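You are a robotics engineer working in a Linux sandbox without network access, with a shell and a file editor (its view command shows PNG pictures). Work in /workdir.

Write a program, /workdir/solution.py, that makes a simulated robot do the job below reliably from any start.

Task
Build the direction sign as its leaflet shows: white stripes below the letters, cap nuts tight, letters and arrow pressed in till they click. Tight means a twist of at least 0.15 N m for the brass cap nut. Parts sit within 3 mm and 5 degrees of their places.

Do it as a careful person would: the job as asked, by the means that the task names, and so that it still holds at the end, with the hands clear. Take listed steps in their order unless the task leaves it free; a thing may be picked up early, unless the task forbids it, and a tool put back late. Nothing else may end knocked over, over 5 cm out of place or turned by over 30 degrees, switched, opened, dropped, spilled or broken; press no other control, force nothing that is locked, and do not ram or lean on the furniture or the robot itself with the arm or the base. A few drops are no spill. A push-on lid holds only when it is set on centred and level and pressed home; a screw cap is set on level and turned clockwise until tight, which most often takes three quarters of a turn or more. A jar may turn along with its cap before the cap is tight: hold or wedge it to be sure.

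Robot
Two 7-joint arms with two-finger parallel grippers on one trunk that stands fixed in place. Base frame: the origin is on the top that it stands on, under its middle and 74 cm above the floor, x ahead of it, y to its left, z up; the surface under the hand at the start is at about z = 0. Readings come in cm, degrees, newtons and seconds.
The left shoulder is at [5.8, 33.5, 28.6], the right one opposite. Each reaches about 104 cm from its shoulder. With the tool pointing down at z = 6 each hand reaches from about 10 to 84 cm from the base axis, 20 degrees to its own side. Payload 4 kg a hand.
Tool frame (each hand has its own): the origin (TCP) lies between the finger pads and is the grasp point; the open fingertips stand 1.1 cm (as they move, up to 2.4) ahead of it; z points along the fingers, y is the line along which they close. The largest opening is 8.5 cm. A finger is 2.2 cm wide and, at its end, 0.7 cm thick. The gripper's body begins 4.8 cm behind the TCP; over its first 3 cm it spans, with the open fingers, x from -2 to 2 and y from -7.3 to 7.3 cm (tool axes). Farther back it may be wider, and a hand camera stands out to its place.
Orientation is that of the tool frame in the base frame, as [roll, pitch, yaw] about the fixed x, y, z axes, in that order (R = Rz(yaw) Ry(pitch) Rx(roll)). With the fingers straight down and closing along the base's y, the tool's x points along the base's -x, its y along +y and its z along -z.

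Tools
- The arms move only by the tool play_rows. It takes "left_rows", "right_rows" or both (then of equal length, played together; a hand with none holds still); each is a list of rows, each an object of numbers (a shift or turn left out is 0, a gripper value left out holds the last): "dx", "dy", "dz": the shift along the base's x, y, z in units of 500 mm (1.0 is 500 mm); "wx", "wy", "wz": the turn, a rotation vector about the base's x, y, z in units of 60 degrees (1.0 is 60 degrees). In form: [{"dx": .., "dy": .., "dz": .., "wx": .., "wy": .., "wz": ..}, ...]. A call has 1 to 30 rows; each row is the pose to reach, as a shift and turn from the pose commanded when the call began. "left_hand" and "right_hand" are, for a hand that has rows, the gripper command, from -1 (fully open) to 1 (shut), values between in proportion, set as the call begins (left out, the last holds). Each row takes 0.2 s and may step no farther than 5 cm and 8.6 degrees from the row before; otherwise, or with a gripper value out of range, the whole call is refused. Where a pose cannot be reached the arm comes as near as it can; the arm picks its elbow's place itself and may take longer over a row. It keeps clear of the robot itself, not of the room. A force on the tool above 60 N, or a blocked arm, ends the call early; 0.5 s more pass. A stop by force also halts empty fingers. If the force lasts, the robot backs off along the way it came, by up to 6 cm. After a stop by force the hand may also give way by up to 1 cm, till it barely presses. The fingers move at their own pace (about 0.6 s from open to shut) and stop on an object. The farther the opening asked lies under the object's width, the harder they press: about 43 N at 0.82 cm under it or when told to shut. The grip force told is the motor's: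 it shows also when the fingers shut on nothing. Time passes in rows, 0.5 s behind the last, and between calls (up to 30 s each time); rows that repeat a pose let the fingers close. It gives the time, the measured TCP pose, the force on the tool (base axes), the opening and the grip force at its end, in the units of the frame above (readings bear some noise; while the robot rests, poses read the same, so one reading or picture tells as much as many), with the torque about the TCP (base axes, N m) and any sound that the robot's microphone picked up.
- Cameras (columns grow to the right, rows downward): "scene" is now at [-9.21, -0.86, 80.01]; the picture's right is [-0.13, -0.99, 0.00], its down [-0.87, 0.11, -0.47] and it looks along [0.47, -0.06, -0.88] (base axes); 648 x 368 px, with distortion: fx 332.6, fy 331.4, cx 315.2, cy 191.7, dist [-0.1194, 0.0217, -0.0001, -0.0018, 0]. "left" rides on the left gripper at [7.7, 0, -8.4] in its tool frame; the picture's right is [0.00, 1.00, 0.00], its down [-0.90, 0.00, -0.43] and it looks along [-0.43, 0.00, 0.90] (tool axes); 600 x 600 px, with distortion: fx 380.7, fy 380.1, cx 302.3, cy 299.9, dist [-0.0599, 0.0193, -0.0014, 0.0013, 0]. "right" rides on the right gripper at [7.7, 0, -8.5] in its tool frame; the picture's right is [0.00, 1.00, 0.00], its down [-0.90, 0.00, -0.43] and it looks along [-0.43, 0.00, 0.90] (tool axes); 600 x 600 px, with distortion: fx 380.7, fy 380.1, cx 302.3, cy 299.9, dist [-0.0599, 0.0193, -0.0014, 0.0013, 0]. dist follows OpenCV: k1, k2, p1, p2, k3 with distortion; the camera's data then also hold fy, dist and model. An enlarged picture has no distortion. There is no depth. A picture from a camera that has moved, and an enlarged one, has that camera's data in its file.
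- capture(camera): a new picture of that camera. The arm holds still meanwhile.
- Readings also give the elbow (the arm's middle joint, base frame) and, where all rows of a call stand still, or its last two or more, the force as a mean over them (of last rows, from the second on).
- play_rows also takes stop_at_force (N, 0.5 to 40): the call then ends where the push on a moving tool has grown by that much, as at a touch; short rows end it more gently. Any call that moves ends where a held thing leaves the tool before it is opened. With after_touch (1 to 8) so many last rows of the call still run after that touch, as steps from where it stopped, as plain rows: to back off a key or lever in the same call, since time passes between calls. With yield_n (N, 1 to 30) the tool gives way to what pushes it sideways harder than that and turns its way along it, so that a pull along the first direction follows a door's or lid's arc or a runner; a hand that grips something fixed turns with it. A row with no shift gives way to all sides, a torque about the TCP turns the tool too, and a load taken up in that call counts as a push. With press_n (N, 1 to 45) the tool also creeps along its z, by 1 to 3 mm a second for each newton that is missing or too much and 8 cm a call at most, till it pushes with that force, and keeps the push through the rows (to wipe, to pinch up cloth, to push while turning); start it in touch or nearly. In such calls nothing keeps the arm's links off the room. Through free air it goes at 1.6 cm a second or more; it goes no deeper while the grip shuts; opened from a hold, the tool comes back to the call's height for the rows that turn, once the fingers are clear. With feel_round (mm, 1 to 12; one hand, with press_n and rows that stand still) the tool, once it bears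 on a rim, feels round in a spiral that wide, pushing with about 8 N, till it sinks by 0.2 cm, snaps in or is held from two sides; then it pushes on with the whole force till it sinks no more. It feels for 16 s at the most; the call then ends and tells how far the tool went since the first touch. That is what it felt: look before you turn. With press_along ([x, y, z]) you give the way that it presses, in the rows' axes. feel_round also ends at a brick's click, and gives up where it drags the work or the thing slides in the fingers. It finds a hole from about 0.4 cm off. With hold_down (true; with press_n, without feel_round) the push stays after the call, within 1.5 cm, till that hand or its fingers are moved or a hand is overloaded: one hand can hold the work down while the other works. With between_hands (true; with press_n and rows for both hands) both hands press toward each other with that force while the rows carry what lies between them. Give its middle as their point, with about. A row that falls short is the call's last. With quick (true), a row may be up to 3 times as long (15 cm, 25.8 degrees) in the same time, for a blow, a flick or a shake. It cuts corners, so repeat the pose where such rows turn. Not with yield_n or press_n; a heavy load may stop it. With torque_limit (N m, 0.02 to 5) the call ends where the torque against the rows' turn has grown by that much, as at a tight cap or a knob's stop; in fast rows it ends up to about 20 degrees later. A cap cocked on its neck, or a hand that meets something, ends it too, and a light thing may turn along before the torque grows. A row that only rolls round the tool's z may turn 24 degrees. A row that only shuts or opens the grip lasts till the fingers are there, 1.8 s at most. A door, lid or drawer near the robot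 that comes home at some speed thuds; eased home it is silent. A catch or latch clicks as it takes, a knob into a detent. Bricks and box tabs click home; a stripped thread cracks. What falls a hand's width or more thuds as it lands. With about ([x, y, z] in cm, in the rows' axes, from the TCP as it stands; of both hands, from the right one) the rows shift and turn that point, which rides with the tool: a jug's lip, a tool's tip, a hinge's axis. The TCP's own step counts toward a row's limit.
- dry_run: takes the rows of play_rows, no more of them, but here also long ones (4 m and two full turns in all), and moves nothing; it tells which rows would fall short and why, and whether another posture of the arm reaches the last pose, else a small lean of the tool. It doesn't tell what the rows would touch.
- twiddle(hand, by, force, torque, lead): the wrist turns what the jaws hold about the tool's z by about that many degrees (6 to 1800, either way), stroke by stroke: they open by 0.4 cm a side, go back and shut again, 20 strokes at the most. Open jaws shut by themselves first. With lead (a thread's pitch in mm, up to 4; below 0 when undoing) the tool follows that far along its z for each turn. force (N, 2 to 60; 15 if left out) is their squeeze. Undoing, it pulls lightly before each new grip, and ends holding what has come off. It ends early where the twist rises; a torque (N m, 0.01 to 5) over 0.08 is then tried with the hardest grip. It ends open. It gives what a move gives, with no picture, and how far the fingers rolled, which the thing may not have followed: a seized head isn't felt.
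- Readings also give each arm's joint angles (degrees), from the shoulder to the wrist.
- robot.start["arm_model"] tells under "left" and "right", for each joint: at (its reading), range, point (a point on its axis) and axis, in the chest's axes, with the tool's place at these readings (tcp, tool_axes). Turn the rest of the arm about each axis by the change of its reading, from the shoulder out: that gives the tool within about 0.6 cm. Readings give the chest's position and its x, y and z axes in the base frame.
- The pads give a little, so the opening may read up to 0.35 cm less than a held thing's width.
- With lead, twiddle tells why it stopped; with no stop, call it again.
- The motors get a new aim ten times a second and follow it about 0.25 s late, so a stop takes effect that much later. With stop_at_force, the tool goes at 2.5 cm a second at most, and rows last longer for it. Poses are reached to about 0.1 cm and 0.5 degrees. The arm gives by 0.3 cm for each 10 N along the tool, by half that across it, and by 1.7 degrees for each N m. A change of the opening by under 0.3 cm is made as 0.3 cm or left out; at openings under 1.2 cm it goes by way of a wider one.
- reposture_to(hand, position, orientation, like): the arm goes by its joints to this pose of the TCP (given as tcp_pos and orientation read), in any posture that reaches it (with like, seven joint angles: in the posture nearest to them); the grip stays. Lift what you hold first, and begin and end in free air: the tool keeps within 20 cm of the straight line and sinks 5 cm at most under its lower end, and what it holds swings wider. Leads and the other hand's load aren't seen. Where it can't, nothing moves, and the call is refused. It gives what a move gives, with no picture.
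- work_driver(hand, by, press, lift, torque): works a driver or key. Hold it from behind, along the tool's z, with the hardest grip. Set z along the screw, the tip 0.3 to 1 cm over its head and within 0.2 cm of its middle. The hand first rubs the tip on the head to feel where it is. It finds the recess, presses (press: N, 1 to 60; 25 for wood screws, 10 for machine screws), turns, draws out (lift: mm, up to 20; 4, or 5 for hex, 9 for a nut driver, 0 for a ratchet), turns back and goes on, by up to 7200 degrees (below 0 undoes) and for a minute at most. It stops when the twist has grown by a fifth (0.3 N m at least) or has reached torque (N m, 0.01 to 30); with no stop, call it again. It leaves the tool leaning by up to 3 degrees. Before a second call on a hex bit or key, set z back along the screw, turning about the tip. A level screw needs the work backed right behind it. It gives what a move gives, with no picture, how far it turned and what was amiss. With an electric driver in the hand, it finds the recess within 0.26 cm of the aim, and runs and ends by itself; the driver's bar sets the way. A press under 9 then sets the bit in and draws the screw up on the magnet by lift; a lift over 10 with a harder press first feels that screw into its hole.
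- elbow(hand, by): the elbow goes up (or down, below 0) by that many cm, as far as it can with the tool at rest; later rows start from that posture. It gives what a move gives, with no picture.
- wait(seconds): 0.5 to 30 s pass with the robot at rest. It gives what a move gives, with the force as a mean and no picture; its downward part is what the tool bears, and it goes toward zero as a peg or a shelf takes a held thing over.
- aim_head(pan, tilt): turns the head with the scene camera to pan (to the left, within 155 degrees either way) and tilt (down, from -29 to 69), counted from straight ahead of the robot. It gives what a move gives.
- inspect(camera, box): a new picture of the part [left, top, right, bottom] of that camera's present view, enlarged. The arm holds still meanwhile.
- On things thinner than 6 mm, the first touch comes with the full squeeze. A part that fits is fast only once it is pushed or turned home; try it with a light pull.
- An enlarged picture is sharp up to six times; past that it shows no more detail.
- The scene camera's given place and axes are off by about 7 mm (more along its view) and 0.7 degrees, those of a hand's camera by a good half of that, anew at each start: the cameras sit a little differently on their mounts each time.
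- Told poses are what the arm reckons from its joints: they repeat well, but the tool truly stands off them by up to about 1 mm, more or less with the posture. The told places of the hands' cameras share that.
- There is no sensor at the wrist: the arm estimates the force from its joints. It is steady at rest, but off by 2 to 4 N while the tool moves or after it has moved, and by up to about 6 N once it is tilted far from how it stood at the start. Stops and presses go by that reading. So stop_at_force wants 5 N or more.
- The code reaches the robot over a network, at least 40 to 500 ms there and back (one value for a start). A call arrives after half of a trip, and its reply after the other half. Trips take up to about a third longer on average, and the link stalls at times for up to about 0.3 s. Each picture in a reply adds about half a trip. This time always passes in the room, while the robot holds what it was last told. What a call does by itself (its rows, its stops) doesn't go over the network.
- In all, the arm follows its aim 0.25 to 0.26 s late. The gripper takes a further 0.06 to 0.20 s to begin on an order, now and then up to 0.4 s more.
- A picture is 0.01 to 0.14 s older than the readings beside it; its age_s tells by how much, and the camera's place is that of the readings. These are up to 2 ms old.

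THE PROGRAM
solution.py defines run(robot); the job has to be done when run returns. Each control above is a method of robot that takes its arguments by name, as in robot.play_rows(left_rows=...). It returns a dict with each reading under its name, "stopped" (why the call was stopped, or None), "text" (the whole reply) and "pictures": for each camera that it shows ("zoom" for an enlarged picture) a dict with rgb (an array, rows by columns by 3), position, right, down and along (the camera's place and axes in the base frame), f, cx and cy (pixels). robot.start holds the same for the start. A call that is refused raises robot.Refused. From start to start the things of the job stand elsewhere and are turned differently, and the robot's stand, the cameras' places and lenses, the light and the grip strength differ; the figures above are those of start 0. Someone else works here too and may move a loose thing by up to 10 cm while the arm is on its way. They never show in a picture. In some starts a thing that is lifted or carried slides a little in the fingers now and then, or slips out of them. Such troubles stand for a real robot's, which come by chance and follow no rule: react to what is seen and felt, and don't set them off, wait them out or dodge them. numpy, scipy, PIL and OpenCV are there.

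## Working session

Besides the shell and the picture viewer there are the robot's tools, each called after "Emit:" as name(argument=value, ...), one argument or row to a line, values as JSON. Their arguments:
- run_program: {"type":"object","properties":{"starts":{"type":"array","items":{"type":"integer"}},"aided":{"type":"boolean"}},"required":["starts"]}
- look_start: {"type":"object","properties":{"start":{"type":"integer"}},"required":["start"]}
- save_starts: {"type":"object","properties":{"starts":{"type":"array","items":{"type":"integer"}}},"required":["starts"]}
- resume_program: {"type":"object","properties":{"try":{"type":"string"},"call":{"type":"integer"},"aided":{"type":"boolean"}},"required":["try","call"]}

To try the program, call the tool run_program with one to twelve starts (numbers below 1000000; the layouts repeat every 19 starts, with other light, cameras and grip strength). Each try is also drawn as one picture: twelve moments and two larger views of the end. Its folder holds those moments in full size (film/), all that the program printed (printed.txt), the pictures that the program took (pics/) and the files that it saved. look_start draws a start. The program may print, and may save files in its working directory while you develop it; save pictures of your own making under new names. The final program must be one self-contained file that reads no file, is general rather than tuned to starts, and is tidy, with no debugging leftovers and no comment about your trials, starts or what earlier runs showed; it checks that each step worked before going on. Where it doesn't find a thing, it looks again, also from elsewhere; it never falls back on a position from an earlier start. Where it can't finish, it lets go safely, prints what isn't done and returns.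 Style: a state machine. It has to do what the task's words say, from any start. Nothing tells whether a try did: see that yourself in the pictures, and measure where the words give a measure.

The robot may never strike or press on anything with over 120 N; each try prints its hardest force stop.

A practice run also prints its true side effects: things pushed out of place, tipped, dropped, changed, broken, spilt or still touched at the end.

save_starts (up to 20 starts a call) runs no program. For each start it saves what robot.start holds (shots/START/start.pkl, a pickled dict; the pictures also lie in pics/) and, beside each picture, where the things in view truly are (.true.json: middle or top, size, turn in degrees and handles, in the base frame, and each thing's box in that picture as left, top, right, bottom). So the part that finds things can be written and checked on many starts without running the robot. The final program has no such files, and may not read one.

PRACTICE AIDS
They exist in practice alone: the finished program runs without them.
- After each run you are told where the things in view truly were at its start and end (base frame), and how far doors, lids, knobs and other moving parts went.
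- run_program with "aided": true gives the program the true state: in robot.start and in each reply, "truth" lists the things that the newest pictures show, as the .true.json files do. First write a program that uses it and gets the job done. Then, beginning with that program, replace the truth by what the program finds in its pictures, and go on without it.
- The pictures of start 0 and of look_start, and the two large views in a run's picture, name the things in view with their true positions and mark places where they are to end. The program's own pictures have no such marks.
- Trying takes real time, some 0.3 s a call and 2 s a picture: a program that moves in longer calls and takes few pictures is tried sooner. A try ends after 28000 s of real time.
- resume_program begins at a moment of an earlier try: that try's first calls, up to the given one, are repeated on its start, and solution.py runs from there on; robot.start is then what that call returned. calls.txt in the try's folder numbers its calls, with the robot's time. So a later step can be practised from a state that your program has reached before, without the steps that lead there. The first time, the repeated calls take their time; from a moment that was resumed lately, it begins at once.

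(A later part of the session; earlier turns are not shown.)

```bash
cd /workdir && cat src/70_eyes.py src/60_finding.py; cat dev/rt.py; cat exp/drop.py; ls runs/022*
```

```text
# ---------------------------------------------------------------- looking

# The furniture, from the middle of the wooden board that is screwed to the table.
TABLE_CORNERS = ((-42.6, -93.5), (37.7, 32.0))
RESTS = {"green": (0.4, -62.0), "blue": (0.4, -71.0)}
# Yaw, tilt, distance and step aside of the views from which a hand camera is calibrated.
CALIBRATION_VIEWS = [(0, 13, 40, 0)] + [(*view, aside) for view in ((0, 13, 30), (60, -8, 26), (125, 24, 27), (10, 34, 24), (-55, -8, 28), (-120, 20, 25))
                                        for aside in (-9, 9)]
HEAD_AIMS = ((-10, 66), (-25, 60), (10, 60), (-10, 50))


class Eyes:
    """Keeps the bench and the room up to date from pictures."""

    def __init__(self, body, bench):
        self.body, self.bench, self.room = body, bench, body.room
        self.grid = self.unseen = None

    def wide_views(self):
        """Pictures from the head with the arms out of the way, one aim after the other."""
        for hand in HANDS:
            self.body.park(hand)
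        for pan, tilt in HEAD_AIMS:
            self.body.aim_head(pan, tilt)
            yield self.body.picture("scene")

    def find_room(self):
        first = self.body.covered(copy.copy(self.body.cameras["scene"].first))
        for picture in itertools.chain([first], self.wide_views()):
            board = find_large("board", picture, Room(), (-5, -90), (80, 80))
            if board is not None:
                self.set_board(board)
                self.room.leaflet = find_leaflet(picture, self.room)
                if self.room.leaflet is not None:
                    return
        raise Trouble("the wooden board and the leaflet were not found")

    def set_board(self, frame):
        self.room.table = tuple(frame[:2, 3] + corner for corner in TABLE_CORNERS)
        self.bench.fixtures = [Part("board", frame)] + [
            Part("rest", shift(*frame[:2, 3]) @ shift(x + along, y)) for x, y in RESTS.values() for along in (-10.3, 10.3)]

    def find_plate(self):
        slats = [part.kind for part in self.bench.built if part.kind in ROW_ACROSS]
        for picture in self.wide_views():
            frame = find_large("plate", picture, self.room, *self.room.table, slats)
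            if frame is not None:
                self.set_plate(frame)
                return
        raise Trouble("the backplate was not found")

    def set_plate(self, frame):
        """The plate looks the same both ways round: it keeps the way that it had, or is read from the robot's side."""
        way = self.bench.plate.frame[:3, 0] if self.bench.plate else (0.2, -1, 0)
        level = shift(*frame[:2, 3]) @ spin(z=heading(frame))
        self.bench.plate = Part("plate", level if level[:3, 0] @ way > 0 else level @ spin(z=180))

    def set_slats(self, picture, low, high):
        """Finds the loose slats anew that a picture shows between two corners. The head sees them only roughly."""
        for colour in ROW_ACROSS:
            frame = find_large(colour, picture, self.room, low, high) if self.bench.free_seats(colour) else None
            if frame is None or picture.camera.name == "scene" and any(
                    angle_between(known.frame[:3, 3] - picture.eye, frame[:3, 3] - picture.eye) < 1 for known in self.bench.of_kind(colour)):
                continue
            self.bench.loose = [part for part in self.bench.loose if part.kind != colour] + [Part(colour, frame)]

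    def hand_view(self, hand, point, away, yaws, tilts, aside=0.0):
        """Goes to the first of the viewpoints that the hand reaches with ease; tells whether there was one."""
        options = []
        for yaw, tilt in itertools.product(yaws, tilts):
            tool = self.body.viewpoint(hand, point, away, yaw, tilt) @ shift(y=aside)
            posture, cost = self.body.reach(hand, [tool], TRAVEL_FLOOR)
            if posture is not None and self.body.foreseen(hand, tool, posture).shows(point[None], grow=2).all():
                options.append((cost + 0.05 * len(options), hand, tool))
                if cost < 1 and self.go_to_any(options[-1:]):
                    return True
        return self.go_to_any(options) is not None

    def go_to_any(self, options):
        """Takes a hand to the cheapest of some poses that it finds a way to; returns that hand, or None."""
        for _, hand, tool in sorted(options, key=lambda option: option[0])[:4]:
            with contextlib.suppress(NoWay):
                self.body.travel(hand, tool)
                return hand
        return None

    def calibrate(self, hand, kinds, middle):
        """Finds the hand camera's true place from views of large things from several sides; returns those things."""
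        camera = self.body.cameras[hand]
        outward = math.degrees(math.atan2(*(middle - self.body.arms[hand].shoulder)[1::-1]))
        for _ in range(3):
            pictures = []
            for yaw, tilt, away, aside in CALIBRATION_VIEWS:
                yaws, tilts = outward + yaw * np.array([1, 0.8, 0.6, 0.4]), (tilt, (tilt + 13) / 2, 13)
                if self.hand_view(hand, middle, away, yaws, tilts, aside):
                    pictures.append(self.body.picture(hand))
            camera.correction = np.eye(4)
            parts = [Part(kind, find_large(kind, first, self.room, middle[:2] - 32, middle[:2] + 32)) for kind in kinds for first in pictures[:1]]
            parts = [part for part in parts if part.frame is not None]
            if not parts:
                continue
            frames = adjust([(part.shape, part.frame, np.array((3, 3, 0.1, 0.1, 0.1, 5))) for part in parts], pictures,
                            (0.8, 0.6, 0.4, 0.3, 0.2, 0.13, 0.08, 0.05, 0.04, 0.03), camera)
            parts = [Part(part.kind, frame) for part, frame in zip(parts, frames)]
            shares = [max(support(part.shape, part.frame, [picture]) for part in parts) for picture in pictures]
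            DEBUG("calibrated", hand, twist_between(np.eye(4), camera.correction), [part.frame[:3, 3].round(2).tolist() for part in parts], np.round(shares, 2))
            if len(pictures) >= 7 and min(shares) > 0.4:
                return parts
            middle = np.mean([part.middle for part in parts], axis=0)
        raise Trouble(f"the {hand} camera could not be calibrated")

    def calibrate_head(self, anchors):
        """Finds the head camera's true place from large things whose poses the hand cameras have given."""
        camera, wide = self.body.cameras["scene"], next(self.wide_views())
        camera.correction = np.eye(4)
        points, pixels = [], []
        for part in anchors:
            seen = find_large(part.kind, wide, self.room, part.middle[:2] - 22, part.middle[:2] + 22)
            if seen is not None and distance(seen, part.frame) < 6:
                corners = part.shape.corners[part.shape.corners[:, 2] > 0]
                points.append(apply(part.frame, corners))
                pixels.append(wide.project(apply(seen if seen[:3, 0] @ part.frame[:3, 0] > 0 else seen @ spin(z=180), corners)))

        def misfit(twist):
            camera.correction = twisted(np.eye(4), twist)
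            return np.concatenate([twist / 0.7] + [(wide.project(known) - shown).ravel() for known, shown in zip(points, pixels)])

        misfit(least_squares(misfit, np.zeros(6), loss="soft_l1").x)
        DEBUG("head", len(points), twist_between(np.eye(4), camera.correction), np.abs(misfit(twist_between(np.eye(4), camera.correction))[6:]).max(initial=0).round(2))

    def tiles(self):
        """Enlarged pictures from the head that cover the table."""
        wide = next(self.wide_views())
        pixels = wide.project(self.grid)
        size = np.array(wide.rgb.shape[1::-1])
        pixels = pixels[wide.shows(self.grid)]
        low, high, tile = np.maximum(pixels.min(axis=0) - 8, 0), np.minimum(pixels.max(axis=0) + 8, size), size // 3
        counts = np.ceil((high - low - 32) / (tile - 32)).astype(int)
        corners = itertools.product(*(np.linspace(low[k], high[k] - tile[k], counts[k]) for k in (0, 1)))
        return [self.body.picture("scene", (*corner, *(corner + tile))) for corner in map(np.array, corners)
                if (box_gap(pixels, corner + 10, corner + tile - 10) < 0).any()]

    def set_up(self):
        """Finds the room, calibrates the cameras and finds the parts."""
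        self.find_room()
        board, = self.calibrate("left", ["board"], self.bench.fixtures[0].middle)
        self.set_board(board.frame)
        self.bench.loose = self.calibrate("right", list(RESTS), board.middle + (*np.mean(list(RESTS.values()), axis=0), 0))
        self.calibrate_head([board] + self.bench.loose)
        x, y = np.meshgrid(*(np.arange(low + 2, high - 1, 2.0) for low, high in zip(*self.room.table)))
        grid = np.c_[x.ravel(), y.ravel(), np.ones(x.size)]
        near = np.min([np.linalg.norm(grid[:, :2] - arm.shoulder[:2], axis=1) for arm in self.body.arms.values()], axis=0)
        self.grid = grid[(near < 80) & (near > 5) & (np.linalg.norm(grid[:, :2], axis=1) > 5) & (self.room.gap(grid) > -1)]
        self.survey()

    def survey(self):
        """Looks over the whole table from the head."""
        self.find_plate()
        wide = next(self.wide_views())
        wide.cover = []
        leaflet = find_leaflet(wide, self.room)
        self.room.leaflet = self.room.leaflet if leaflet is None else leaflet
        self.set_slats(self.body.covered(wide), *self.room.table)
        self.unseen = np.ones(len(self.grid), bool)
        done = []
        for picture in self.tiles():
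            done += self.update(picture, keep=done)

    def update(self, picture, middle=None, radius=40.0, keep=(), expected=None):
        """Finds the small parts anew that a picture shows in full, round a point; returns them."""
        shown = self.grid[picture.shows(self.grid)]
        if middle is not None:
            shown = shown[np.abs(shown - middle)[:, :2].max(axis=1) < radius]
        if len(shown) < 4:
            return []
        low, high = shown[:, :2].min(axis=0) - 3, shown[:, :2].max(axis=0) + 3
        ring = np.pad(circle(1, corners=10), ((0, 0), (0, 1)))

        def in_view(points, margin):
            round_about = (points[:, None] + margin * ring).reshape(-1, 3)
            clear = picture.shows(round_about, grow=0.5) & (box_gap(round_about[:, :2], low, high) < 0)
            return clear.reshape(len(points), -1).all(axis=1)

        self.bench.loose = [part for part in self.bench.loose if part.kind not in KIT or part in keep
                            or not in_view(part.middle[None], part.shape.radius + 0.8)[0]]
        found = Spotter(picture, self.bench, self.room, low, high).parts(self.bench.wanted(), expected)
        self.bench.loose += found
        self.unseen &= ~in_view(self.grid, 3.0)
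        DEBUG("seen", picture.camera.name, *[(part.kind, part.middle.round(1).tolist(), round(part.worth, 2)) for part in found])
        return found

    def hunt(self, kind):
        """The loose parts of a kind. If none is known, looks where no picture has shown the table, then over the
        whole table from the head, and at last everywhere from close by."""
        if not self.search(kind):
            self.survey()
            if not self.search(kind):
                self.unseen[:] = True
                self.search(kind)
        return self.bench.of_kind(kind)

    def search(self, kind):
        """Looks with the hand cameras at the unseen places until a part of the kind is found."""
        for _ in range(40):
            if self.bench.of_kind(kind) or not self.unseen.any():
                break
            cells = self.grid[self.unseen]
            weights = np.exp(-0.5 * (np.linalg.norm(cells - self.bench.plate.middle, axis=1) / 30) ** 2)
            crowd = np.exp(-0.5 * np.sum((cells[:, None] - cells) ** 2, axis=2) / 3 ** 2) @ weights
            target = cells[crowd.argmax()]
            options = []
            for hand, yaw, tilt in itertools.product(HANDS, range(0, 360, 45), (13, -15, 35)):
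                tool = self.body.viewpoint(hand, target, 32, yaw, tilt)
                posture, cost = self.body.reach(hand, [tool], TRAVEL_FLOOR)
                if posture is not None:
                    shown = self.body.foreseen(hand, tool, posture).shows(cells, grow=2.5)
                    shown &= np.linalg.norm(cells - target, axis=1) < 20
                    cost += np.abs(posture - self.body.posture(hand)).max() / 100
                    options += [(-weights[shown].sum() / (6 + cost), hand, tool)] * bool(shown[crowd.argmax()])
            hand = self.go_to_any(options)
            if hand:
                picture = self.body.picture(hand)
                if kind in ROW_ACROSS:
                    self.set_slats(picture, target[:2] - 35, target[:2] + 35)
                self.update(picture, target, 26, keep=list(self.bench.loose))
            self.unseen &= np.linalg.norm(self.grid - target, axis=1) > 4
        return self.bench.of_kind(kind)

# ---------------------------------------------------------------- finding the large things

def likeness(kind, bluer, greener, brighter):
    """From 0 to 1, how much colours, taken relative to the table's, look like a kind of thing."""
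    if kind == "green":
        return ramp(greener, 0.15, 0.4) * ramp(greener - bluer, -0.25, -0.05)
    if kind == "blue":
        return ramp(bluer, 0.5, 0.8) * ramp(bluer - greener, 0.25, 0.45)
    if kind == "board":
        return ramp(greener, -0.08, -0.18)
    if kind == "nut":
        return ramp(bluer, -0.4, -0.7) * ramp(greener - 0.3 * bluer, -0.1, -0.02)
    grey = ramp(bluer, 0.04, 0.12) * ramp(bluer, 0.65, 0.5) * ramp(greener, 0.35, 0.25)
    return grey * ramp(brighter, -0.1, -0.4) if kind == "plate" else grey


def best_patch(plan, evidence, length, width, yaws):
    """The rectangle that stands out most from the rim round it, and by how much, up to 1."""
    signed = ((2 * evidence - 1) * plan.visible).astype(np.float32)
    half = math.ceil((math.hypot(length, width) / 2 + 2.5) * plan.scale)
    offsets = np.stack(np.meshgrid(*[np.arange(-half, half + 1) / plan.scale] * 2), axis=-1)
    best = (-1.0, None)
    for yaw in yaws:
        gaps = box_gap(offsets @ turn((0, 0, yaw))[:2, :2], (-length / 2, -width / 2), (length / 2, width / 2))
        inside = ramp(gaps * plan.scale, 0.5, -0.5)
        rim = (gaps < 1.5) - inside
        kernel = (inside / inside.sum() - rim / rim.sum()) / 2
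        _, score, _, pixel = cv2.minMaxLoc(cv2.filter2D(signed, -1, kernel, borderType=cv2.BORDER_CONSTANT))
        if score > best[0]:
            best = (score, pose(plan.places(pixel) * (1, 1, 0)) @ spin(z=yaw))
    return best


def table_cells(plan, room):
    """Cells that most likely show the bare table."""
    cells = plan.visible & (room.on_table(plan.cells) if room.table else box_gap(plan.cells, (0, -40, -9), (50, 40, 9)) < 0)
    if cells.sum() < 50:
        return cells
    bluer, greener, brighter = plan.colours
< truncated lines 269-1885 >
...pkz
s0217.pkz
s0219.pkz
s0220.pkz
s0224.pkz
s0240.pkz
s0243.pkz
s0245.pkz
s0247.pkz
s0263.pkz
s0266.pkz
s0268.pkz
s0270.pkz
s0286.pkz
s0289.pkz
s0292.pkz
solution.py

runs/022_start4:
calls.txt
d0098_refine.jpg
d0105_hand.jpg
d0106_plate.jpg
d0109_hand.jpg
d0110_plate.jpg
d0110_seat.jpg
d0116_seated.jpg
d0122_refine.jpg
d0129_hand.jpg
d0130_plate.jpg
d0133_hand.jpg
d0134_plate.jpg
d0134_seat.jpg
d0139_seated.jpg
d0147_refine.jpg
d0154_hand.jpg
d0155_plate.jpg
d0158_hand.jpg
d0159_plate.jpg
d0159_seat.jpg
d0164_seated.jpg
d0170_refine.jpg
d0177_hand.jpg
d0178_plate.jpg
d0181_hand.jpg
d0182_plate.jpg
d0182_seat.jpg
d0187_seated.jpg
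d0195_refine.jpg
d0202_hand.jpg
d0205_hand.jpg
d0206_plate.jpg
d0209_hand.jpg
d0210_plate.jpg
d0219_seated.jpg
d0226_refine.jpg
d0234_hand.jpg
d0238_hand.jpg
d0239_plate.jpg
d0242_hand.jpg
d0243_plate.jpg
d0249_seated.jpg
d0256_refine.jpg
d0263_hand.jpg
d0272_refine.jpg
d0279_hand.jpg
d0280_plate.jpg
d0283_hand.jpg
d0284_plate.jpg
d0284_seat.jpg
d0327_seated.jpg
d0336_seated.jpg
d0338_seated.jpg
d0343_refine.jpg
d0348_refine.jpg
d0355_hand.jpg
d0356_plate.jpg
d0359_hand.jpg
d0360_plate.jpg
d0360_seat.jpg
d0403_seated.jpg
d0412_seated.jpg
d0414_seated.jpg
d0419_refine.jpg
d0425_hand.jpg
d0426_plate.jpg
d0429_hand.jpg
d0430_plate.jpg
d0430_seat.jpg
d0475_seated.jpg
d0484_seated.jpg
d0486_seated.jpg
d0504_refine.jpg
d0512_hand.jpg
d0513_plate.jpg
d0516_hand.jpg
d0517_plate.jpg
d0517_seat.jpg
d0563_seated.jpg
d0572_seated.jpg
d0574_seated.jpg
d0580_refine.jpg
d1158_refine.jpg
d1186_refine.jpg
d1199_refine.jpg
d1214_refine.jpg
d1227_refine.jpg
d1241_refine.jpg
d1256_refine.jpg
d1259_refine.jpg
d1276_refine.jpg
d1288_refine.jpg
d1304_refine.jpg
d1309_refine.jpg
d1323_refine.jpg
d1337_refine.jpg
d1344_hand.jpg
d1345_plate.jpg
d1348_hand.jpg
d1349_plate.jpg
d1349_seat.jpg
d1354_seated.jpg
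d1362_seated.jpg
d1368_refine.jpg
d1375_hand.jpg
d1376_plate.jpg
d1379_hand.jpg
d1380_plate.jpg
d1380_seat.jpg
d1386_seated.jpg
d1394_seated.jpg
d1399_refine.jpg
d1409_seated.jpg
d1412_plate.jpg
d1414_seated.jpg
d1435_refine.jpg
d1440_refine.jpg
d1445_refine.jpg
d1450_refine.jpg
d1457_refine.jpg
d1462_refine.jpg
d1467_refine.jpg
d1472_refine.jpg
d1479_refine.jpg
d1484_refine.jpg
d1489_refine.jpg
d1494_refine.jpg
d1513_refine.jpg
d1518_refine.jpg
d1523_refine.jpg
d1528_refine.jpg
d1535_refine.jpg
d1540_refine.jpg
d1545_refine.jpg
d1550_refine.jpg
d1557_refine.jpg
d1562_refine.jpg
d1567_refine.jpg
d1572_refine.jpg
d1591_refine.jpg
d1596_refine.jpg
d1601_refine.jpg
d1606_refine.jpg
d1613_refine.jpg
d1618_refine.jpg
d1623_refine.jpg
d1628_refine.jpg
d1635_refine.jpg
d1640_refine.jpg
d1645_refine.jpg
d1650_refine.jpg
d1669_refine.jpg
d1674_refine.jpg
d1679_refine.jpg
d1684_refine.jpg
d1690_refine.jpg
d1697_hand.jpg
d1698_plate.jpg
d1701_hand.jpg
d1702_plate.jpg
d1702_seat.jpg
d1707_seated.jpg
d1715_seated.jpg
d1721_refine.jpg
d1728_refine.jpg
d1749_refine.jpg
d1756_refine.jpg
d1763_refine.jpg
d1784_refine.jpg
d1791_refine.jpg
d1798_refine.jpg
film
film.png
log.txt
pics
printed.txt
replies.pkl
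s0000.pkz
s0091.pkz
s0094.pkz
s0102.pkz
s0110.pkz
s0113.pkz
s0115.pkz
s0116.pkz
s0120.pkz
s0126.pkz
s0134.pkz
s0136.pkz
s0138.pkz
s0139.pkz
s0144.pkz
s0151.pkz
s0159.pkz
s0161.pkz
s0163.pkz
s0164.pkz
s0168.pkz
s0174.pkz
s0182.pkz
s0184.pkz
s0186.pkz
s0187.pkz
s0192.pkz
s0199.pkz
s0210.pkz
s0216.pkz
s0218.pkz
s0219.pkz
s0223.pkz
s0230.pkz
s0243.pkz
s0246.pkz
s0248.pkz
s0249.pkz
s0253.pkz
s0260.pkz
s0267.pkz
s0270.pkz
s0276.pkz
s0284.pkz
s0287.pkz
s0288.pkz
s0336.pkz
s0337.pkz
s0338.pkz
s0341.pkz
s0343.pkz
s0344.pkz
s0346.pkz
s0352.pkz
s0360.pkz
s0363.pkz
s0364.pkz
s0412.pkz
s0413.pkz
s0414.pkz
s0417.pkz
s0423.pkz
s0430.pkz
s0435.pkz
s0436.pkz
s0484.pkz
s0485.pkz
s0486.pkz
s0491.pkz
s0498.pkz
s0501.pkz
s0508.pkz
s0517.pkz
s0523.pkz
s0524.pkz
s0572.pkz
s0573.pkz
s0574.pkz
s0578.pkz
s0584.pkz
s0586.pkz
s0591.pkz
s0621.pkz
s0648.pkz
s0776.pkz
s0790.pkz
s0854.pkz
s0861.pkz
s0873.pkz
s0882.pkz
s0951.pkz
s1069.pkz
s1077.pkz
s1147.pkz
s1153.pkz
s1156.pkz
s1162.pkz
s1164.pkz
s1167.pkz
s1180.pkz
s1184.pkz
s1186.pkz
s1193.pkz
s1196.pkz
s1199.pkz
s1207.pkz
s1210.pkz
s1214.pkz
s1222.pkz
s1225.pkz
s1227.pkz
s1235.pkz
s1239.pkz
s1241.pkz
s1248.pkz
s1251.pkz
s1256.pkz
s1259.pkz
s1260.pkz
s1262.pkz
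s1270.pkz
s1274.pkz
s1276.pkz
s1283.pkz
s1286.pkz
s1288.pkz
s1296.pkz
s1300.pkz
s1304.pkz
s1309.pkz
s1316.pkz
s1321.pkz
s1327.pkz
s1330.pkz
s1333.pkz
s1335.pkz
s1341.pkz
s1349.pkz
s1351.pkz
s1353.pkz
s1354.pkz
s1361.pkz
s1362.pkz
s1366.pkz
s1372.pkz
s1380.pkz
s1383.pkz
s1385.pkz
s1386.pkz
s1393.pkz
s1394.pkz
s1397.pkz
s1403.pkz
s1407.pkz
s1408.pkz
s1416.pkz
s1429.pkz
s1433.pkz
s1435.pkz
s1440.pkz
s1445.pkz
s1450.pkz
s1451.pkz
s1455.pkz
s1457.pkz
s1462.pkz
s1467.pkz
s1472.pkz
s1473.pkz
s1477.pkz
s1479.pkz
s1484.pkz
s1489.pkz
s1494.pkz
s1495.pkz
s1508.pkz
s1511.pkz
s1513.pkz
s1518.pkz
s1523.pkz
s1528.pkz
s1529.pkz
s1533.pkz
s1535.pkz
s1540.pkz
s1545.pkz
s1550.pkz
s1551.pkz
s1555.pkz
s1557.pkz
s1562.pkz
s1567.pkz
s1572.pkz
s1573.pkz
s1586.pkz
s1589.pkz
s1591.pkz
s1596.pkz
s1601.pkz
s1606.pkz
s1607.pkz
s1611.pkz
s1613.pkz
s1618.pkz
s1623.pkz
s1628.pkz
s1629.pkz
s1633.pkz
s1635.pkz
s1640.pkz
s1645.pkz
s1650.pkz
s1651.pkz
s1664.pkz
s1667.pkz
s1669.pkz
s1674.pkz
s1679.pkz
s1684.pkz
s1685.pkz
s1688.pkz
s1694.pkz
s1702.pkz
s1704.pkz
s1706.pkz
s1707.pkz
s1714.pkz
s1715.pkz
s1718.pkz
s1723.pkz
s1724.pkz
s1726.pkz
s1730.pkz
s1731.pkz
s1744.pkz
s1747.pkz
s1751.pkz
s1752.pkz
s1754.pkz
s1758.pkz
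s1759.pkz
s1761.pkz
s1765.pkz
s1766.pkz
s1779.pkz
s1782.pkz
s1786.pkz
s1787.pkz
s1789.pkz
s1793.pkz
s1794.pkz
s1796.pkz
s1800.pkz
s1801.pkz
solution.py

runs/022_start5:
calls.txt
d0097_refine.jpg
d0124_refine.jpg
d0131_hand.jpg
d0132_plate.jpg
d0135_hand.jpg
d0136_plate.jpg
d0136_seat.jpg
d0145_seated.jpg
d0153_refine.jpg
d0159_hand.jpg
d0160_plate.jpg
d0163_hand.jpg
d0164_plate.jpg
d0164_seat.jpg
d0170_seated.jpg
d0177_refine.jpg
d0185_hand.jpg
d0186_plate.jpg
d0189_hand.jpg
d0190_plate.jpg
d0190_seat.jpg
d0195_seated.jpg
d0212_refine.jpg
d0234_refine.jpg
d0241_hand.jpg
d0242_plate.jpg
d0245_hand.jpg
d0246_plate.jpg
d0246_seat.jpg
d0252_hand.jpg
d0253_plate.jpg
d0256_hand.jpg
d0257_plate.jpg
d0257_seat.jpg
d0263_hand.jpg
d0264_plate.jpg
d0267_hand.jpg
d0268_plate.jpg
d0268_seat.jpg
d0276_hand.jpg
d0277_plate.jpg
d0280_hand.jpg
d0281_plate.jpg
d0281_seat.jpg
d0301_refine.jpg
d0309_hand.jpg
d0310_plate.jpg
d0313_hand.jpg
d0314_plate.jpg
d0314_seat.jpg
d0319_seated.jpg
d0327_refine.jpg
d0411_plate.jpg
film
film.png
log.txt
pics
printed.txt
replies.pkl
s0000.pkz
s0091.pkz
s0094.pkz
s0101.pkz
s0103.pkz
s0106.pkz
s0108.pkz
s0116.pkz
s0119.pkz
s0122.pkz
s0128.pkz
s0136.pkz
s0142.pkz
s0144.pkz
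s0145.pkz
s0150.pkz
s0157.pkz
s0164.pkz
s0167.pkz
s0169.pkz
s0170.pkz
s0175.pkz
s0181.pkz
s0190.pkz
s0192.pkz
s0194.pkz
s0195.pkz
s0199.pkz
s0205.pkz
s0208.pkz
s0212.pkz
s0213.pkz
s0229.pkz
s0232.pkz
s0238.pkz
s0246.pkz
s0249.pkz
s0257.pkz
s0260.pkz
s0268.pkz
s0273.pkz
s0281.pkz
s0287.pkz
s0288.pkz
s0294.pkz
s0297.pkz
s0305.pkz
s0314.pkz
s0316.pkz
s0318.pkz
s0319.pkz
s0324.pkz
s0331.pkz
s0333.pkz
s0337.pkz
s0339.pkz
s0355.pkz
s0358.pkz
s0360.pkz
s0362.pkz
s0378.pkz
s0381.pkz
s0383.pkz
s0385.pkz
s0401.pkz
s0404.pkz
s0406.pkz
s0408.pkz
s0411.pkz
solution.py

runs/022_start6:
calls.txt
d0094_refine.jpg
d0107_refine.jpg
d0114_hand.jpg
d0115_plate.jpg
d0118_hand.jpg
d0119_plate.jpg
d0119_seat.jpg
d0125_seated.jpg
d0131_refine.jpg
d0138_hand.jpg
d0139_plate.jpg
d0142_hand.jpg
d0143_plate.jpg
d0143_seat.jpg
d0151_seated.jpg
d0160_refine.jpg
d0163_refine.jpg
d0166_refine.jpg
d0173_hand.jpg
d0174_plate.jpg
d0177_hand.jpg
d0178_plate.jpg
d0178_seat.jpg
d0186_seated.jpg
d0191_refine.jpg
d0198_hand.jpg
d0199_plate.jpg
d0202_hand.jpg
d0203_plate.jpg
d0203_seat.jpg
d0212_seated.jpg
d0221_refine.jpg
d0228_hand.jpg
d0232_hand.jpg
d0233_plate.jpg
d0236_hand.jpg
d0237_plate.jpg
d0245_hand.jpg
d0249_hand.jpg
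d0250_plate.jpg
d0253_hand.jpg
d0254_plate.jpg
d0264_seated.jpg
d0270_refine.jpg
d0277_hand.jpg
d0281_hand.jpg
d0282_plate.jpg
d0285_hand.jpg
d0286_plate.jpg
d0295_seated.jpg
d0302_refine.jpg
d0309_hand.jpg
d0319_refine.jpg
d0335_refine.jpg
d0341_hand.jpg
d0342_plate.jpg
d0345_hand.jpg
d0346_plate.jpg
d0346_seat.jpg
d0388_seated.jpg
d0397_seated.jpg
d0399_seated.jpg
d0404_refine.jpg
d0410_hand.jpg
d0411_plate.jpg
d0414_hand.jpg
d0415_plate.jpg
d0415_seat.jpg
d0457_seated.jpg
d0466_seated.jpg
d0468_seated.jpg
d0473_refine.jpg
d0480_hand.jpg
d0481_plate.jpg
d0484_hand.jpg
d0485_plate.jpg
d0485_seat.jpg
d0553_seated.jpg
d0566_seated.jpg
d0568_seated.jpg
d0743_plate.jpg
film
film.png
log.txt
pics
printed.txt
replies.pkl
s0000.pkz
s0088.pkz
s0091.pkz
s0098.pkz
s0100.pkz
s0103.pkz
s0105.pkz
s0111.pkz
s0119.pkz
s0122.pkz
s0124.pkz
s0125.pkz
s0129.pkz
s0135.pkz
s0143.pkz
s0148.pkz
s0150.pkz
s0151.pkz
s0156.pkz
s0160.pkz
s0163.pkz
s0170.pkz
s0178.pkz
s0183.pkz
s0185.pkz
s0186.pkz
s0189.pkz
s0195.pkz
s0203.pkz
s0209.pkz
s0211.pkz
s0212.pkz
s0217.pkz
s0225.pkz
s0237.pkz
s0241.pkz
s0254.pkz
s0261.pkz
s0263.pkz
s0264.pkz
s0267.pkz
s0274.pkz
s0286.pkz
s0292.pkz
s0294.pkz
s0295.pkz
s0300.pkz
s0306.pkz
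s0313.pkz
s0317.pkz
s0323.pkz
s0327.pkz
s0331.pkz
s0333.pkz
s0339.pkz
s0346.pkz
s0348.pkz
s0349.pkz
s0397.pkz
s0398.pkz
s0399.pkz
s0402.pkz
s0408.pkz
s0415.pkz
s0417.pkz
s0418.pkz
s0466.pkz
s0467.pkz
s0468.pkz
s0471.pkz
s0477.pkz
s0485.pkz
s0489.pkz
s0490.pkz
s0566.pkz
s0567.pkz
s0568.pkz
s0659.pkz
s0662.pkz
s0675.pkz
s0678.pkz
s0680.pkz
s0682.pkz
s0695.pkz
s0698.pkz
s0700.pkz
s0702.pkz
s0715.pkz
s0718.pkz
s0720.pkz
s0722.pkz
s0735.pkz
s0738.pkz
s0740.pkz
s0743.pkz
solution.py

runs/022_start8:
calls.txt
d0097_refine.jpg
d0106_refine.jpg
d0113_hand.jpg
d0114_plate.jpg
d0117_hand.jpg
d0118_plate.jpg
d0118_seat.jpg
d0123_seated.jpg
d0131_refine.jpg
d0142_refine.jpg
d0149_hand.jpg
d0150_plate.jpg
d0153_hand.jpg
d0154_plate.jpg
d0154_seat.jpg
d0159_seated.jpg
d0166_refine.jpg
d0173_hand.jpg
d0174_plate.jpg
d0177_hand.jpg
d0178_plate.jpg
d0178_seat.jpg
d0183_seated.jpg
d0191_refine.jpg
d0221_refine.jpg
d0228_hand.jpg
d0229_plate.jpg
d0232_hand.jpg
d0233_plate.jpg
d0233_seat.jpg
d0239_seated.jpg
d0246_refine.jpg
d0253_refine.jpg
d0260_refine.jpg
d0283_refine.jpg
d0290_refine.jpg
d0297_refine.jpg
d0320_refine.jpg
d0327_refine.jpg
d0334_refine.jpg
d0357_refine.jpg
d0364_refine.jpg
d0368_plate.jpg
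film
film.png
log.txt
pics
printed.txt
replies.pkl
s0000.pkz
s0091.pkz
s0094.pkz
s0097.pkz
s0098.pkz
s0103.pkz
s0110.pkz
s0118.pkz
s0120.pkz
s0122.pkz
s0123.pkz
s0127.pkz
s0135.pkz
s0138.pkz
s0140.pkz
s0146.pkz
s0154.pkz
s0156.pkz
s0158.pkz
s0159.pkz
s0164.pkz
s0170.pkz
s0178.pkz
s0180.pkz
s0182.pkz
s0183.pkz
s0187.pkz
s0195.pkz
s0198.pkz
s0214.pkz
s0219.pkz
s0225.pkz
s0233.pkz
s0236.pkz
s0238.pkz
s0239.pkz
s0243.pkz
s0246.pkz
s0247.pkz
s0250.pkz
s0253.pkz
s0254.pkz
s0257.pkz
s0260.pkz
s0261.pkz
s0277.pkz
s0280.pkz
s0283.pkz
s0284.pkz
s0287.pkz
s0290.pkz
s0291.pkz
s0294.pkz
s0297.pkz
s0298.pkz
s0314.pkz
s0317.pkz
s0320.pkz
s0321.pkz
s0324.pkz
s0327.pkz
s0328.pkz
s0331.pkz
s0334.pkz
s0335.pkz
s0351.pkz
s0354.pkz
s0357.pkz
s0358.pkz
s0361.pkz
s0364.pkz
s0365.pkz
s0368.pkz
solution.py

runs/022_start9:
calls.txt
d0096_refine.jpg
d0123_refine.jpg
d0131_hand.jpg
d0132_plate.jpg
d0135_hand.jpg
d0136_plate.jpg
d0136_seat.jpg
d0146_seated.jpg
d0153_refine.jpg
d0160_hand.jpg
d0161_plate.jpg
d0164_hand.jpg
d0165_plate.jpg
d0165_seat.jpg
d0171_seated.jpg
d0180_refine.jpg
d0183_refine.jpg
d0190_hand.jpg
d0191_plate.jpg
d0194_hand.jpg
d0195_plate.jpg
d0195_seat.jpg
d0201_seated.jpg
d0207_refine.jpg
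d0214_hand.jpg
d0215_plate.jpg
d0218_hand.jpg
d0219_plate.jpg
d0219_seat.jpg
d0224_seated.jpg
d0231_refine.jpg
d0246_refine.jpg
d0270_refine.jpg
d0278_hand.jpg
d0282_hand.jpg
d0283_plate.jpg
d0286_hand.jpg
d0287_plate.jpg
d0292_seated.jpg
d0298_refine.jpg
d0306_hand.jpg
d0310_hand.jpg
d0311_plate.jpg
d0314_hand.jpg
d0315_plate.jpg
d0321_seated.jpg
d0329_refine.jpg
d0336_hand.jpg
d0337_plate.jpg
d0340_hand.jpg
d0341_plate.jpg
d0341_seat.jpg
d0384_seated.jpg
d0393_seated.jpg
d0395_seated.jpg
d0400_refine.jpg
d0407_hand.jpg
d0408_plate.jpg
d0411_hand.jpg
d0412_plate.jpg
d0412_seat.jpg
d0455_seated.jpg
d0464_seated.jpg
d0466_seated.jpg
d0470_refine.jpg
d0477_hand.jpg
d0478_plate.jpg
d0481_hand.jpg
d0482_plate.jpg
d0482_seat.jpg
d0528_seated.jpg
d0537_seated.jpg
d0539_seated.jpg
d0546_refine.jpg
d0553_hand.jpg
d0554_plate.jpg
d0557_hand.jpg
d0558_plate.jpg
d0558_seat.jpg
d0600_seated.jpg
d0609_seated.jpg
d0611_seated.jpg
d0617_refine.jpg
d0633_refine.jpg
d0640_hand.jpg
d0641_plate.jpg
d0644_hand.jpg
d0645_plate.jpg
d0645_seat.jpg
d0654_seated.jpg
d0662_seated.jpg
d0668_refine.jpg
d0675_hand.jpg
d0676_plate.jpg
d0679_hand.jpg
d0680_plate.jpg
d0680_seat.jpg
d0686_seated.jpg
d0693_seated.jpg
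d0699_refine.jpg
d0709_seated.jpg
d0711_plate.jpg
d0713_seated.jpg
d1026_refine.jpg
d1033_hand.jpg
d1034_plate.jpg
d1037_hand.jpg
d1038_plate.jpg
d1038_seat.jpg
d1043_hand.jpg
d1044_plate.jpg
d1047_hand.jpg
d1048_plate.jpg
d1048_seat.jpg
d1053_seated.jpg
d1061_seated.jpg
d1067_refine.jpg
d1074_hand.jpg
d1075_plate.jpg
d1078_hand.jpg
d1079_plate.jpg
d1079_seat.jpg
d1084_seated.jpg
d1091_seated.jpg
d1098_refine.jpg
d1105_hand.jpg
d1106_plate.jpg
d1109_hand.jpg
d1110_plate.jpg
d1110_seat.jpg
d1115_seated.jpg
d1123_seated.jpg
d1129_refine.jpg
d1155_refine.jpg
d1162_hand.jpg
d1163_plate.jpg
d1166_hand.jpg
d1167_plate.jpg
d1167_seat.jpg
d1176_seated.jpg
d1183_seated.jpg
d1185_plate.jpg
film
film.png
log.txt
pics
printed.txt
replies.pkl
s0000.pkz
s0090.pkz
s0093.pkz
s0100.pkz
s0104.pkz
s0107.pkz
s0111.pkz
s0118.pkz
s0121.pkz
s0127.pkz
s0136.pkz
s0143.pkz
s0145.pkz
s0146.pkz
s0151.pkz
s0157.pkz
s0165.pkz
s0168.pkz
s0170.pkz
s0171.pkz
s0175.pkz
s0180.pkz
s0187.pkz
s0195.pkz
s0198.pkz
s0200.pkz
s0201.pkz
s0205.pkz
s0211.pkz
s0219.pkz
s0221.pkz
s0223.pkz
s0224.pkz
s0228.pkz
s0235.pkz
s0237.pkz
s0241.pkz
s0243.pkz
s0249.pkz
s0250.pkz
s0264.pkz
s0267.pkz
s0274.pkz
s0287.pkz
s0289.pkz
s0291.pkz
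s0292.pkz
s0295.pkz
s0302.pkz
s0315.pkz
s0318.pkz
s0320.pkz
s0321.pkz
s0327.pkz
s0333.pkz
s0341.pkz
s0344.pkz
s0345.pkz
s0393.pkz
s0394.pkz
s0395.pkz
s0398.pkz
s0404.pkz
s0412.pkz
s0415.pkz
s0416.pkz
s0464.pkz
s0465.pkz
s0466.pkz
s0468.pkz
s0474.pkz
s0482.pkz
s0488.pkz
s0489.pkz
s0537.pkz
s0538.pkz
s0539.pkz
s0543.pkz
s0550.pkz
s0558.pkz
s0560.pkz
s0561.pkz
s0609.pkz
s0610.pkz
s0611.pkz
s0615.pkz
s0621.pkz
s0624.pkz
s0627.pkz
s0631.pkz
s0637.pkz
s0645.pkz
s0651.pkz
s0653.pkz
s0654.pkz
s0661.pkz
s0662.pkz
s0666.pkz
s0672.pkz
s0680.pkz
s0683.pkz
s0685.pkz
s0686.pkz
s0692.pkz
s0693.pkz
s0697.pkz
s0703.pkz
s0707.pkz
s0708.pkz
s0717.pkz
s0767.pkz
s0768.pkz
s0769.pkz
s1021.pkz
s1024.pkz
s1030.pkz
s1038.pkz
s1040.pkz
s1048.pkz
s1050.pkz
s1052.pkz
s1053.pkz
s1060.pkz
s1061.pkz
s1065.pkz
s1071.pkz
s1079.pkz
s1081.pkz
s1083.pkz
s1084.pkz
s1090.pkz
s1091.pkz
s1096.pkz
s1102.pkz
s1110.pkz
s1112.pkz
s1114.pkz
s1115.pkz
s1122.pkz
s1123.pkz
s1126.pkz
s1133.pkz
s1135.pkz
s1141.pkz
s1143.pkz
s1151.pkz
s1153.pkz
s1159.pkz
s1167.pkz
s1173.pkz
s1175.pkz
s1176.pkz
s1182.pkz
s1183.pkz
s1185.pkz
solution.py
```

```bash
cd /workdir && sed -n 42,93p src/60_finding.py; cat dev/rt.py; cat exp/drop.py; W=220 dev/L 022_start8 239 256 | head -40
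```

```text
    counts, bins = np.histogram(bluer[cells], np.arange(-0.8, 0.3, 0.02))
    return cells & (np.abs(bluer - bins[np.convolve(counts, (1, 2, 3, 2, 1), "same").argmax()]) < 0.08)


def find_large(kind, picture, room, low, high, bearing=()):
    """The pose of the board, the plate or a slat that lies between two corners, or None.
    It may bear things of other kinds."""
    shape, slat = SHAPES[kind], kind in ROW_ACROSS
    plan = Plan(picture, low, high, REST_TOP * slat + shape.top, 2.5)
    table = table_cells(plan, room)
    if not table.any():
        return None
    colours = plan.unlike(table)
    glare = 0.55 * likeness("white", *colours) * ramp(colours[2], -0.7, -0.4)
    evidence = np.max([likeness(name, *colours) for name in (kind, *bearing)] + [glare] * (kind != "board"), axis=0)
    yaws = (0,) if kind == "board" else range(-180, 0, 3)
    score, frame = best_patch(plan, evidence, *(shape.high - shape.low)[:2], yaws)
    DEBUG("large", kind, round(score, 2))
    if score < 0.5:
        return None
    ways = [shift(z=REST_TOP * slat) @ frame @ spin(z=yaw) for yaw in (0, 180)[:1 + slat]]
    found, share = max((fit(shape, way, [picture], LEVEL, (0.4, 0.3, 0.2, 0.1, 0.05)) for way in ways), key=lambda way: way[1])
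    if slat and share < 0.6:        # it may have left its rests and lie at any height and slant
        for way, level in itertools.product(ways, (0, 1.5, 3, 4.5)):
            ray = way[:3, 3] - picture.eye
            other, better = fit(shape, pose(ray * (level - REST_TOP) / ray[2]) @ way, [picture], (3, 3, 1, 5, 5, 5),
                                (0.8, 0.6, 0.4, 0.3, 0.2, 0.1, 0.05))
            if better > share + 0.1:
                found, share = other, better - 0.1
    DEBUG("large fit", kind, found[:3, 3].round(1), round(heading(found)), round(angle_between(found[:3, 2], UP), 1), round(share, 2))
    return found


def find_leaflet(picture, room):
    """The frame in the middle of the leaflet's foot, or None."""
    low, high = room.table
    plan = Plan(picture, (15, low[1]), high, 0.0, 2.5)
    bluer, greener, brighter = plan.unlike(table_cells(plan, room))
    paper = ramp(bluer, 0.03, 0.09) * ramp(bluer, 0.45, 0.35) * ramp(brighter, -0.6, -0.35)
    signed = ((2 * paper - 1) * plan.visible).astype(np.float32)
    offsets = np.stack(np.meshgrid(*[np.arange(-62, 63) / plan.scale] * 2), axis=-1)
    best = (0.4, None)
    for yaw in np.arange(-30, 30.1, 1.5):
        x, y = np.moveaxis(offsets @ turn((0, 0, yaw))[:2, :2], -1, 0)
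        sheet = (x > 0) & (x < 2.5) & (np.abs(y) < LEAFLET_WIDTH / 2)
        rim = (x > -1.5) & (x < 2.5) & (np.abs(y) < LEAFLET_WIDTH / 2 + 2) & ~sheet
        kernel = (sheet / sheet.sum() - rim / rim.sum()) / 2
        _, score, _, pixel = cv2.minMaxLoc(cv2.filter2D(signed, -1, kernel, borderType=cv2.BORDER_CONSTANT))
        if score > best[0]:
            best = (score, pose(plan.places(pixel)) @ spin(z=yaw))
    DEBUG("leaflet", round(best[0], 2))
    return best[1]
from t import *
import sol, glob, os
class Run:
    def __init__(s,name):
        s.dir='/workdir/runs/'+name
        s.calls=[l.split() for l in open(s.dir+'/calls.txt')]
        pc=[int(c[0]) for c in s.calls if c[-1] in('capture','inspect')]
        fs=[f for f in sorted(glob.glob(s.dir+'/pics/*.png'),key=lambda f:int(os.path.basename(f).split('_')[0])) if not os.path.basename(f).startswith('000')]
        s.replies={}
        if os.path.exists(s.dir+'/replies.pkl'):
            with open(s.dir+'/replies.pkl','rb') as f:
                while True:
                    try: c,n,k,r=pickle.load(f); s.replies[c]=(n,k,r)
                    except EOFError: break
            pc=[c for c,(n,k,r) in s.replies.items() if n in('capture','inspect')]
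            fs=fs[-len(pc):]
        s.files=dict(zip(pc,fs))
        s.states=sorted(int(os.path.basename(f)[1:5]) for f in glob.glob(s.dir+'/s*.pkz'))
    def job(s,call):
        c=max(x for x in s.states if x<=call)
        job,name,_=debug_load(f'{s.dir}/s{c:04d}.pkz',Replay(s,c)); job.state=name; job.call=c
        if s.dir.split('/')[-1]<'020' and job.bench.fixtures: job.bench.fixtures[0].frame=shift(0.5)@job.bench.fixtures[0].frame
        return job
    def data(s,call):
        f=s.files[call]
        if s.replies: d=dict(next(iter(s.replies[call][2]['pictures'].values())))
        else: d=json.load(open(f[:-4]+'.json'))
        d['rgb']=cv2.imread(f)[:,:,::-1]; return d
    def reading(s,call):
        return next(s.replies[c][2] for c in range(call,0,-1) if 'clock' in s.replies.get(c,(0,0,{}))[2] and 'left_tcp_pos' in s.replies[c][2])
    def pic(s,job,call,cam=None):
        b=job.body
        if s.replies: cam=s.replies[call][1]['camera']; b.reading=s.reading(call)
        return b.covered(Picture(b.cameras[cam],s.data(call)))
class Replay:
    class Refused(Exception): pass
    def __init__(s,run,call): s.run,s.at=run,call
    def __getattr__(s,name):
        def g(**k):
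            s.at+=1; n,k0,r=s.run.replies[s.at]; assert n==name,(s.at,n,name); sol.DEBUG_STATE['calls']=s.at
            if n in('capture','inspect'): r=dict(r,pictures={next(iter(r['pictures'])):s.run.data(s.at)})
            return r
        return g

# practice only: lets parts fall on their way, to try the recovery
_aim, _dropped, _rng = Job.aim, {}, None
def aim(self):
    global _rng
    body, hand, kind = self.body, self.hand, self.part.kind
    if _rng is None: _rng = np.random.default_rng(int(abs(self.bench.plate.frame[0, 3]) * 1e4) + DROP_SEED)
    first = kind not in _dropped; _dropped[kind] = 1
    if first and _rng.uniform() < DROP_P.get(kind, DROP_P["letter"]) and distance(body.tool(hand), self.tool_for(0)) > 8:
        tool = body.tool(hand)
        for _ in range(20):
            f = _rng.uniform(0.1, 0.9)
            target = pose((self.tool_for(0) - tool)[:3, 3] * (f, f, 0) + (0, 0, _rng.uniform(1, 6))) @ tool
            if kind not in ROW_ACROSS: target = target @ spin(*_rng.uniform(-55, 55, 2))
            target = body.raised(hand, target)
            if body.reach(hand, [target], TRAVEL_FLOOR)[0] is not None:
                body.travel(hand, target); body.grip(hand, 8.4, 3)
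                DEBUG("TESTDROP", kind, target[:3, 3].round(1))
                raise Trouble("test drop")
    return _aim(self)
Job.aim = aim
DROP_SEED, DROP_P = 0, {"letter": 0.6, "nut": 0.5, "barrel": 0.3, "green": 0.15, "blue": 0.15}
[239 507s] seated barrel [-0.017 -0.079 0.014 -0.016 -0.093 -0.029] 0.94 [ 33.192 -13.424 0.025] -92.47
[239 507s] == choose barrel right cpu 66
[239 507s] plan green [ 37.2 -43. 1.7] right final [ 37.7 -13.6 3. ] 0 cost 0.6 grasp 5.8 0 0 0.9 1.0
[239 507s] == look green right cpu 66
[240 508s] reposture right [ 43. 27. 28. 129. -14. 42. 26.] [-42. -21. 0. 122. -15. 65. 47.]
[243 514s] large green 0.8
[243 514s] large fit green [ 37.4 -42.8 1.6] 0 0.2 0.79
[243 514s] large blue 0.75
[243 514s] large fit blue [ 37.4 -51.8 1.5] 0 0.1 0.79
[243 514s] plan green [ 37.4 -42.8 1.9] right final [ 37.7 -13.6 3. ] 0 cost 0.5 grasp 5.8 0 0 0.55 1.0
[243 514s] == take green right cpu 66
[246 519s] refined green [ 37.379 -42.766 1.97 ] [-0.02 -0.01 0.1 -0.09 -0.18 -0.06] [0.83 0.23] [-92.] 0 0 tilt 0
[246 519s] TROUBLE the green is not where it was [ 37.2 -42.7 7.3] 6.64
[246 519s] == recover green right cpu 67
[247 521s] == choose green right cpu 67
[247 521s] plan green [ 37.4 -42.8 1.9] right final [ 37.7 -13.6 3. ] 0 cost 0.5 grasp 5.8 0 0 0.55 1.0
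[247 521s] == look green right cpu 67
[250 524s] large green 0.87
[250 524s] large fit green [ 37.4 -42.8 1.5] 0 0.2 0.79
[250 524s] large blue 0.83
[250 524s] large fit blue [ 37.4 -51.8 1.5] 0 0.1 0.79
[250 524s] plan green [ 37.4 -42.8 1.8] right final [ 37.7 -13.6 3. ] 0 cost 0.5 grasp 5.8 0 0 0.5 1.0
[250 524s] == take green right cpu 67
[253 528s] refined green [ 37.367 -42.787 1.912] [-0.02 -0.02 0.09 -0.16 -0.18 -0.07] [0.83 0.23] [-94.] 0 0 tilt 0
[253 528s] TROUBLE the green is not where it was [ 37.3 -42.7 7.3] 6.64
[253 528s] == recover green right cpu 67
[254 530s] == choose green right cpu 68
[254 530s] plan green [ 37.4 -42.8 1.8] right final [ 37.7 -13.6 3. ] 0 cost 0.5 grasp 5.8 0 0 0.5 1.0
[254 530s] == look green right cpu 68
```

```bash
cd /workdir && S=700 dev/V 022_start8 246 97; grep -E "calibrated|head " runs/022_start8/log.txt | cut -c1-260; grep -E "calibrated right" runs/019_start8/log.txt | cut -c1-260;  grep -E "refined|seated" runs/022_start8/log.txt | cut -c1-200 | head -14
```

```text
[35 94s] calibrated left [ 0.169 -0.201  0.472 -0.62  -0.03  -0.068] [[36.75, 19.02, -0.0]] [0.75 0.73 0.72 0.74 0.7  0.72 0.73 0.73 0.7  0.74 0.74 0.71 0.68]
[73 191s] calibrated right [-0.514  0.081 -0.184  0.414 -0.147 -0.565] [[37.22, -43.03, 1.44], [37.21, -52.04, 1.41]] [0.61 0.59 0.55 0.43 0.61 0.76 0.81 0.66 0.74 0.75 0.63 0.74 0.77]
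[76 199s] head 3 [-0.115 -0.114 -0.573  0.041 -0.052  0.718] 3.0
[33 75s] calibrated right [-0.404 -0.154 -0.234 -0.029 -0.755  1.658] [ 37.161 -43.011   1.464] [0.73 0.5  0.78 0.77 0.55 0.74]
[97 236s] refined barrel [31.562 34.392  0.801] [-0.05 -0.02 -0.1   0.22  0.09  0.  ] [0.93 0.07] [-69.] 0 0 tilt 0
[106 261s] refined barrel [48.348 33.163  0.918] [ 0.   -0.01  0.02 -0.17 -0.18 -0.  ] [1.   0.95] [124.] 0 0 tilt 0
[123 286s] seated barrel [ 0.02   0.039  0.021 -0.05  -0.031 -0.008] 0.98 [ 32.959 -13.515   0.017] -92.45
[131 313s] refined barrel [50.116 -6.152  1.063] [ 0.    0.01  0.16  0.25 -0.    0.  ] [1.   0.95] [97.] 0 0 tilt 0
[142 332s] refined barrel [50.18  -6.224  0.857] [ 0.   -0.03 -0.04 -0.38 -0.12 -0.  ] [1.   0.98] [125.] 0 0 tilt 0
[159 355s] seated barrel [ 0.02   0.041  0.047 -0.034  0.023 -0.01 ] 0.98 [ 32.931 -13.506   0.059] -92.43
[166 372s] refined barrel [19.074 18.13   0.936] [ 0.03 -0.06  0.04 -1.21 -0.73  0.  ] [0.99 0.81] [58.] 0 0 tilt 1
[183 397s] seated barrel [-0.046  0.012 -0.013  0.045 -0.049  0.021] 0.98 [ 32.922 -13.521  -0.06 ] -92.68
[191 423s] refined barrel [25.118 30.3    1.135] [ 0.14  0.06  0.23 -0.37  0.66  0.  ] [0.98 0.55] [0.] 0 0 tilt 1
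[221 472s] refined barrel [28.08  33.522  0.972] [ 0.04 -0.01  0.07  0.28 -0.2   0.  ] [0.91 0.79] [58.] 0 0 tilt 0
[239 507s] seated barrel [-0.017 -0.079  0.014 -0.016 -0.093 -0.029] 0.94 [ 33.192 -13.424   0.025] -92.47
[246 519s] refined green [ 37.379 -42.766   1.97 ] [-0.02 -0.01  0.1  -0.09 -0.18 -0.06] [0.83 0.23] [-92.] 0 0 tilt 0
[253 528s] refined green [ 37.367 -42.787   1.912] [-0.02 -0.02  0.09 -0.16 -0.18 -0.07] [0.83 0.23] [-94.] 0 0 tilt 0
[260 538s] refined green [ 37.36  -42.773   1.976] [-0.02 -0.02  0.13 -0.16 -0.24 -0.07] [0.82 0.21] [-111.] 0 0 tilt 0
```

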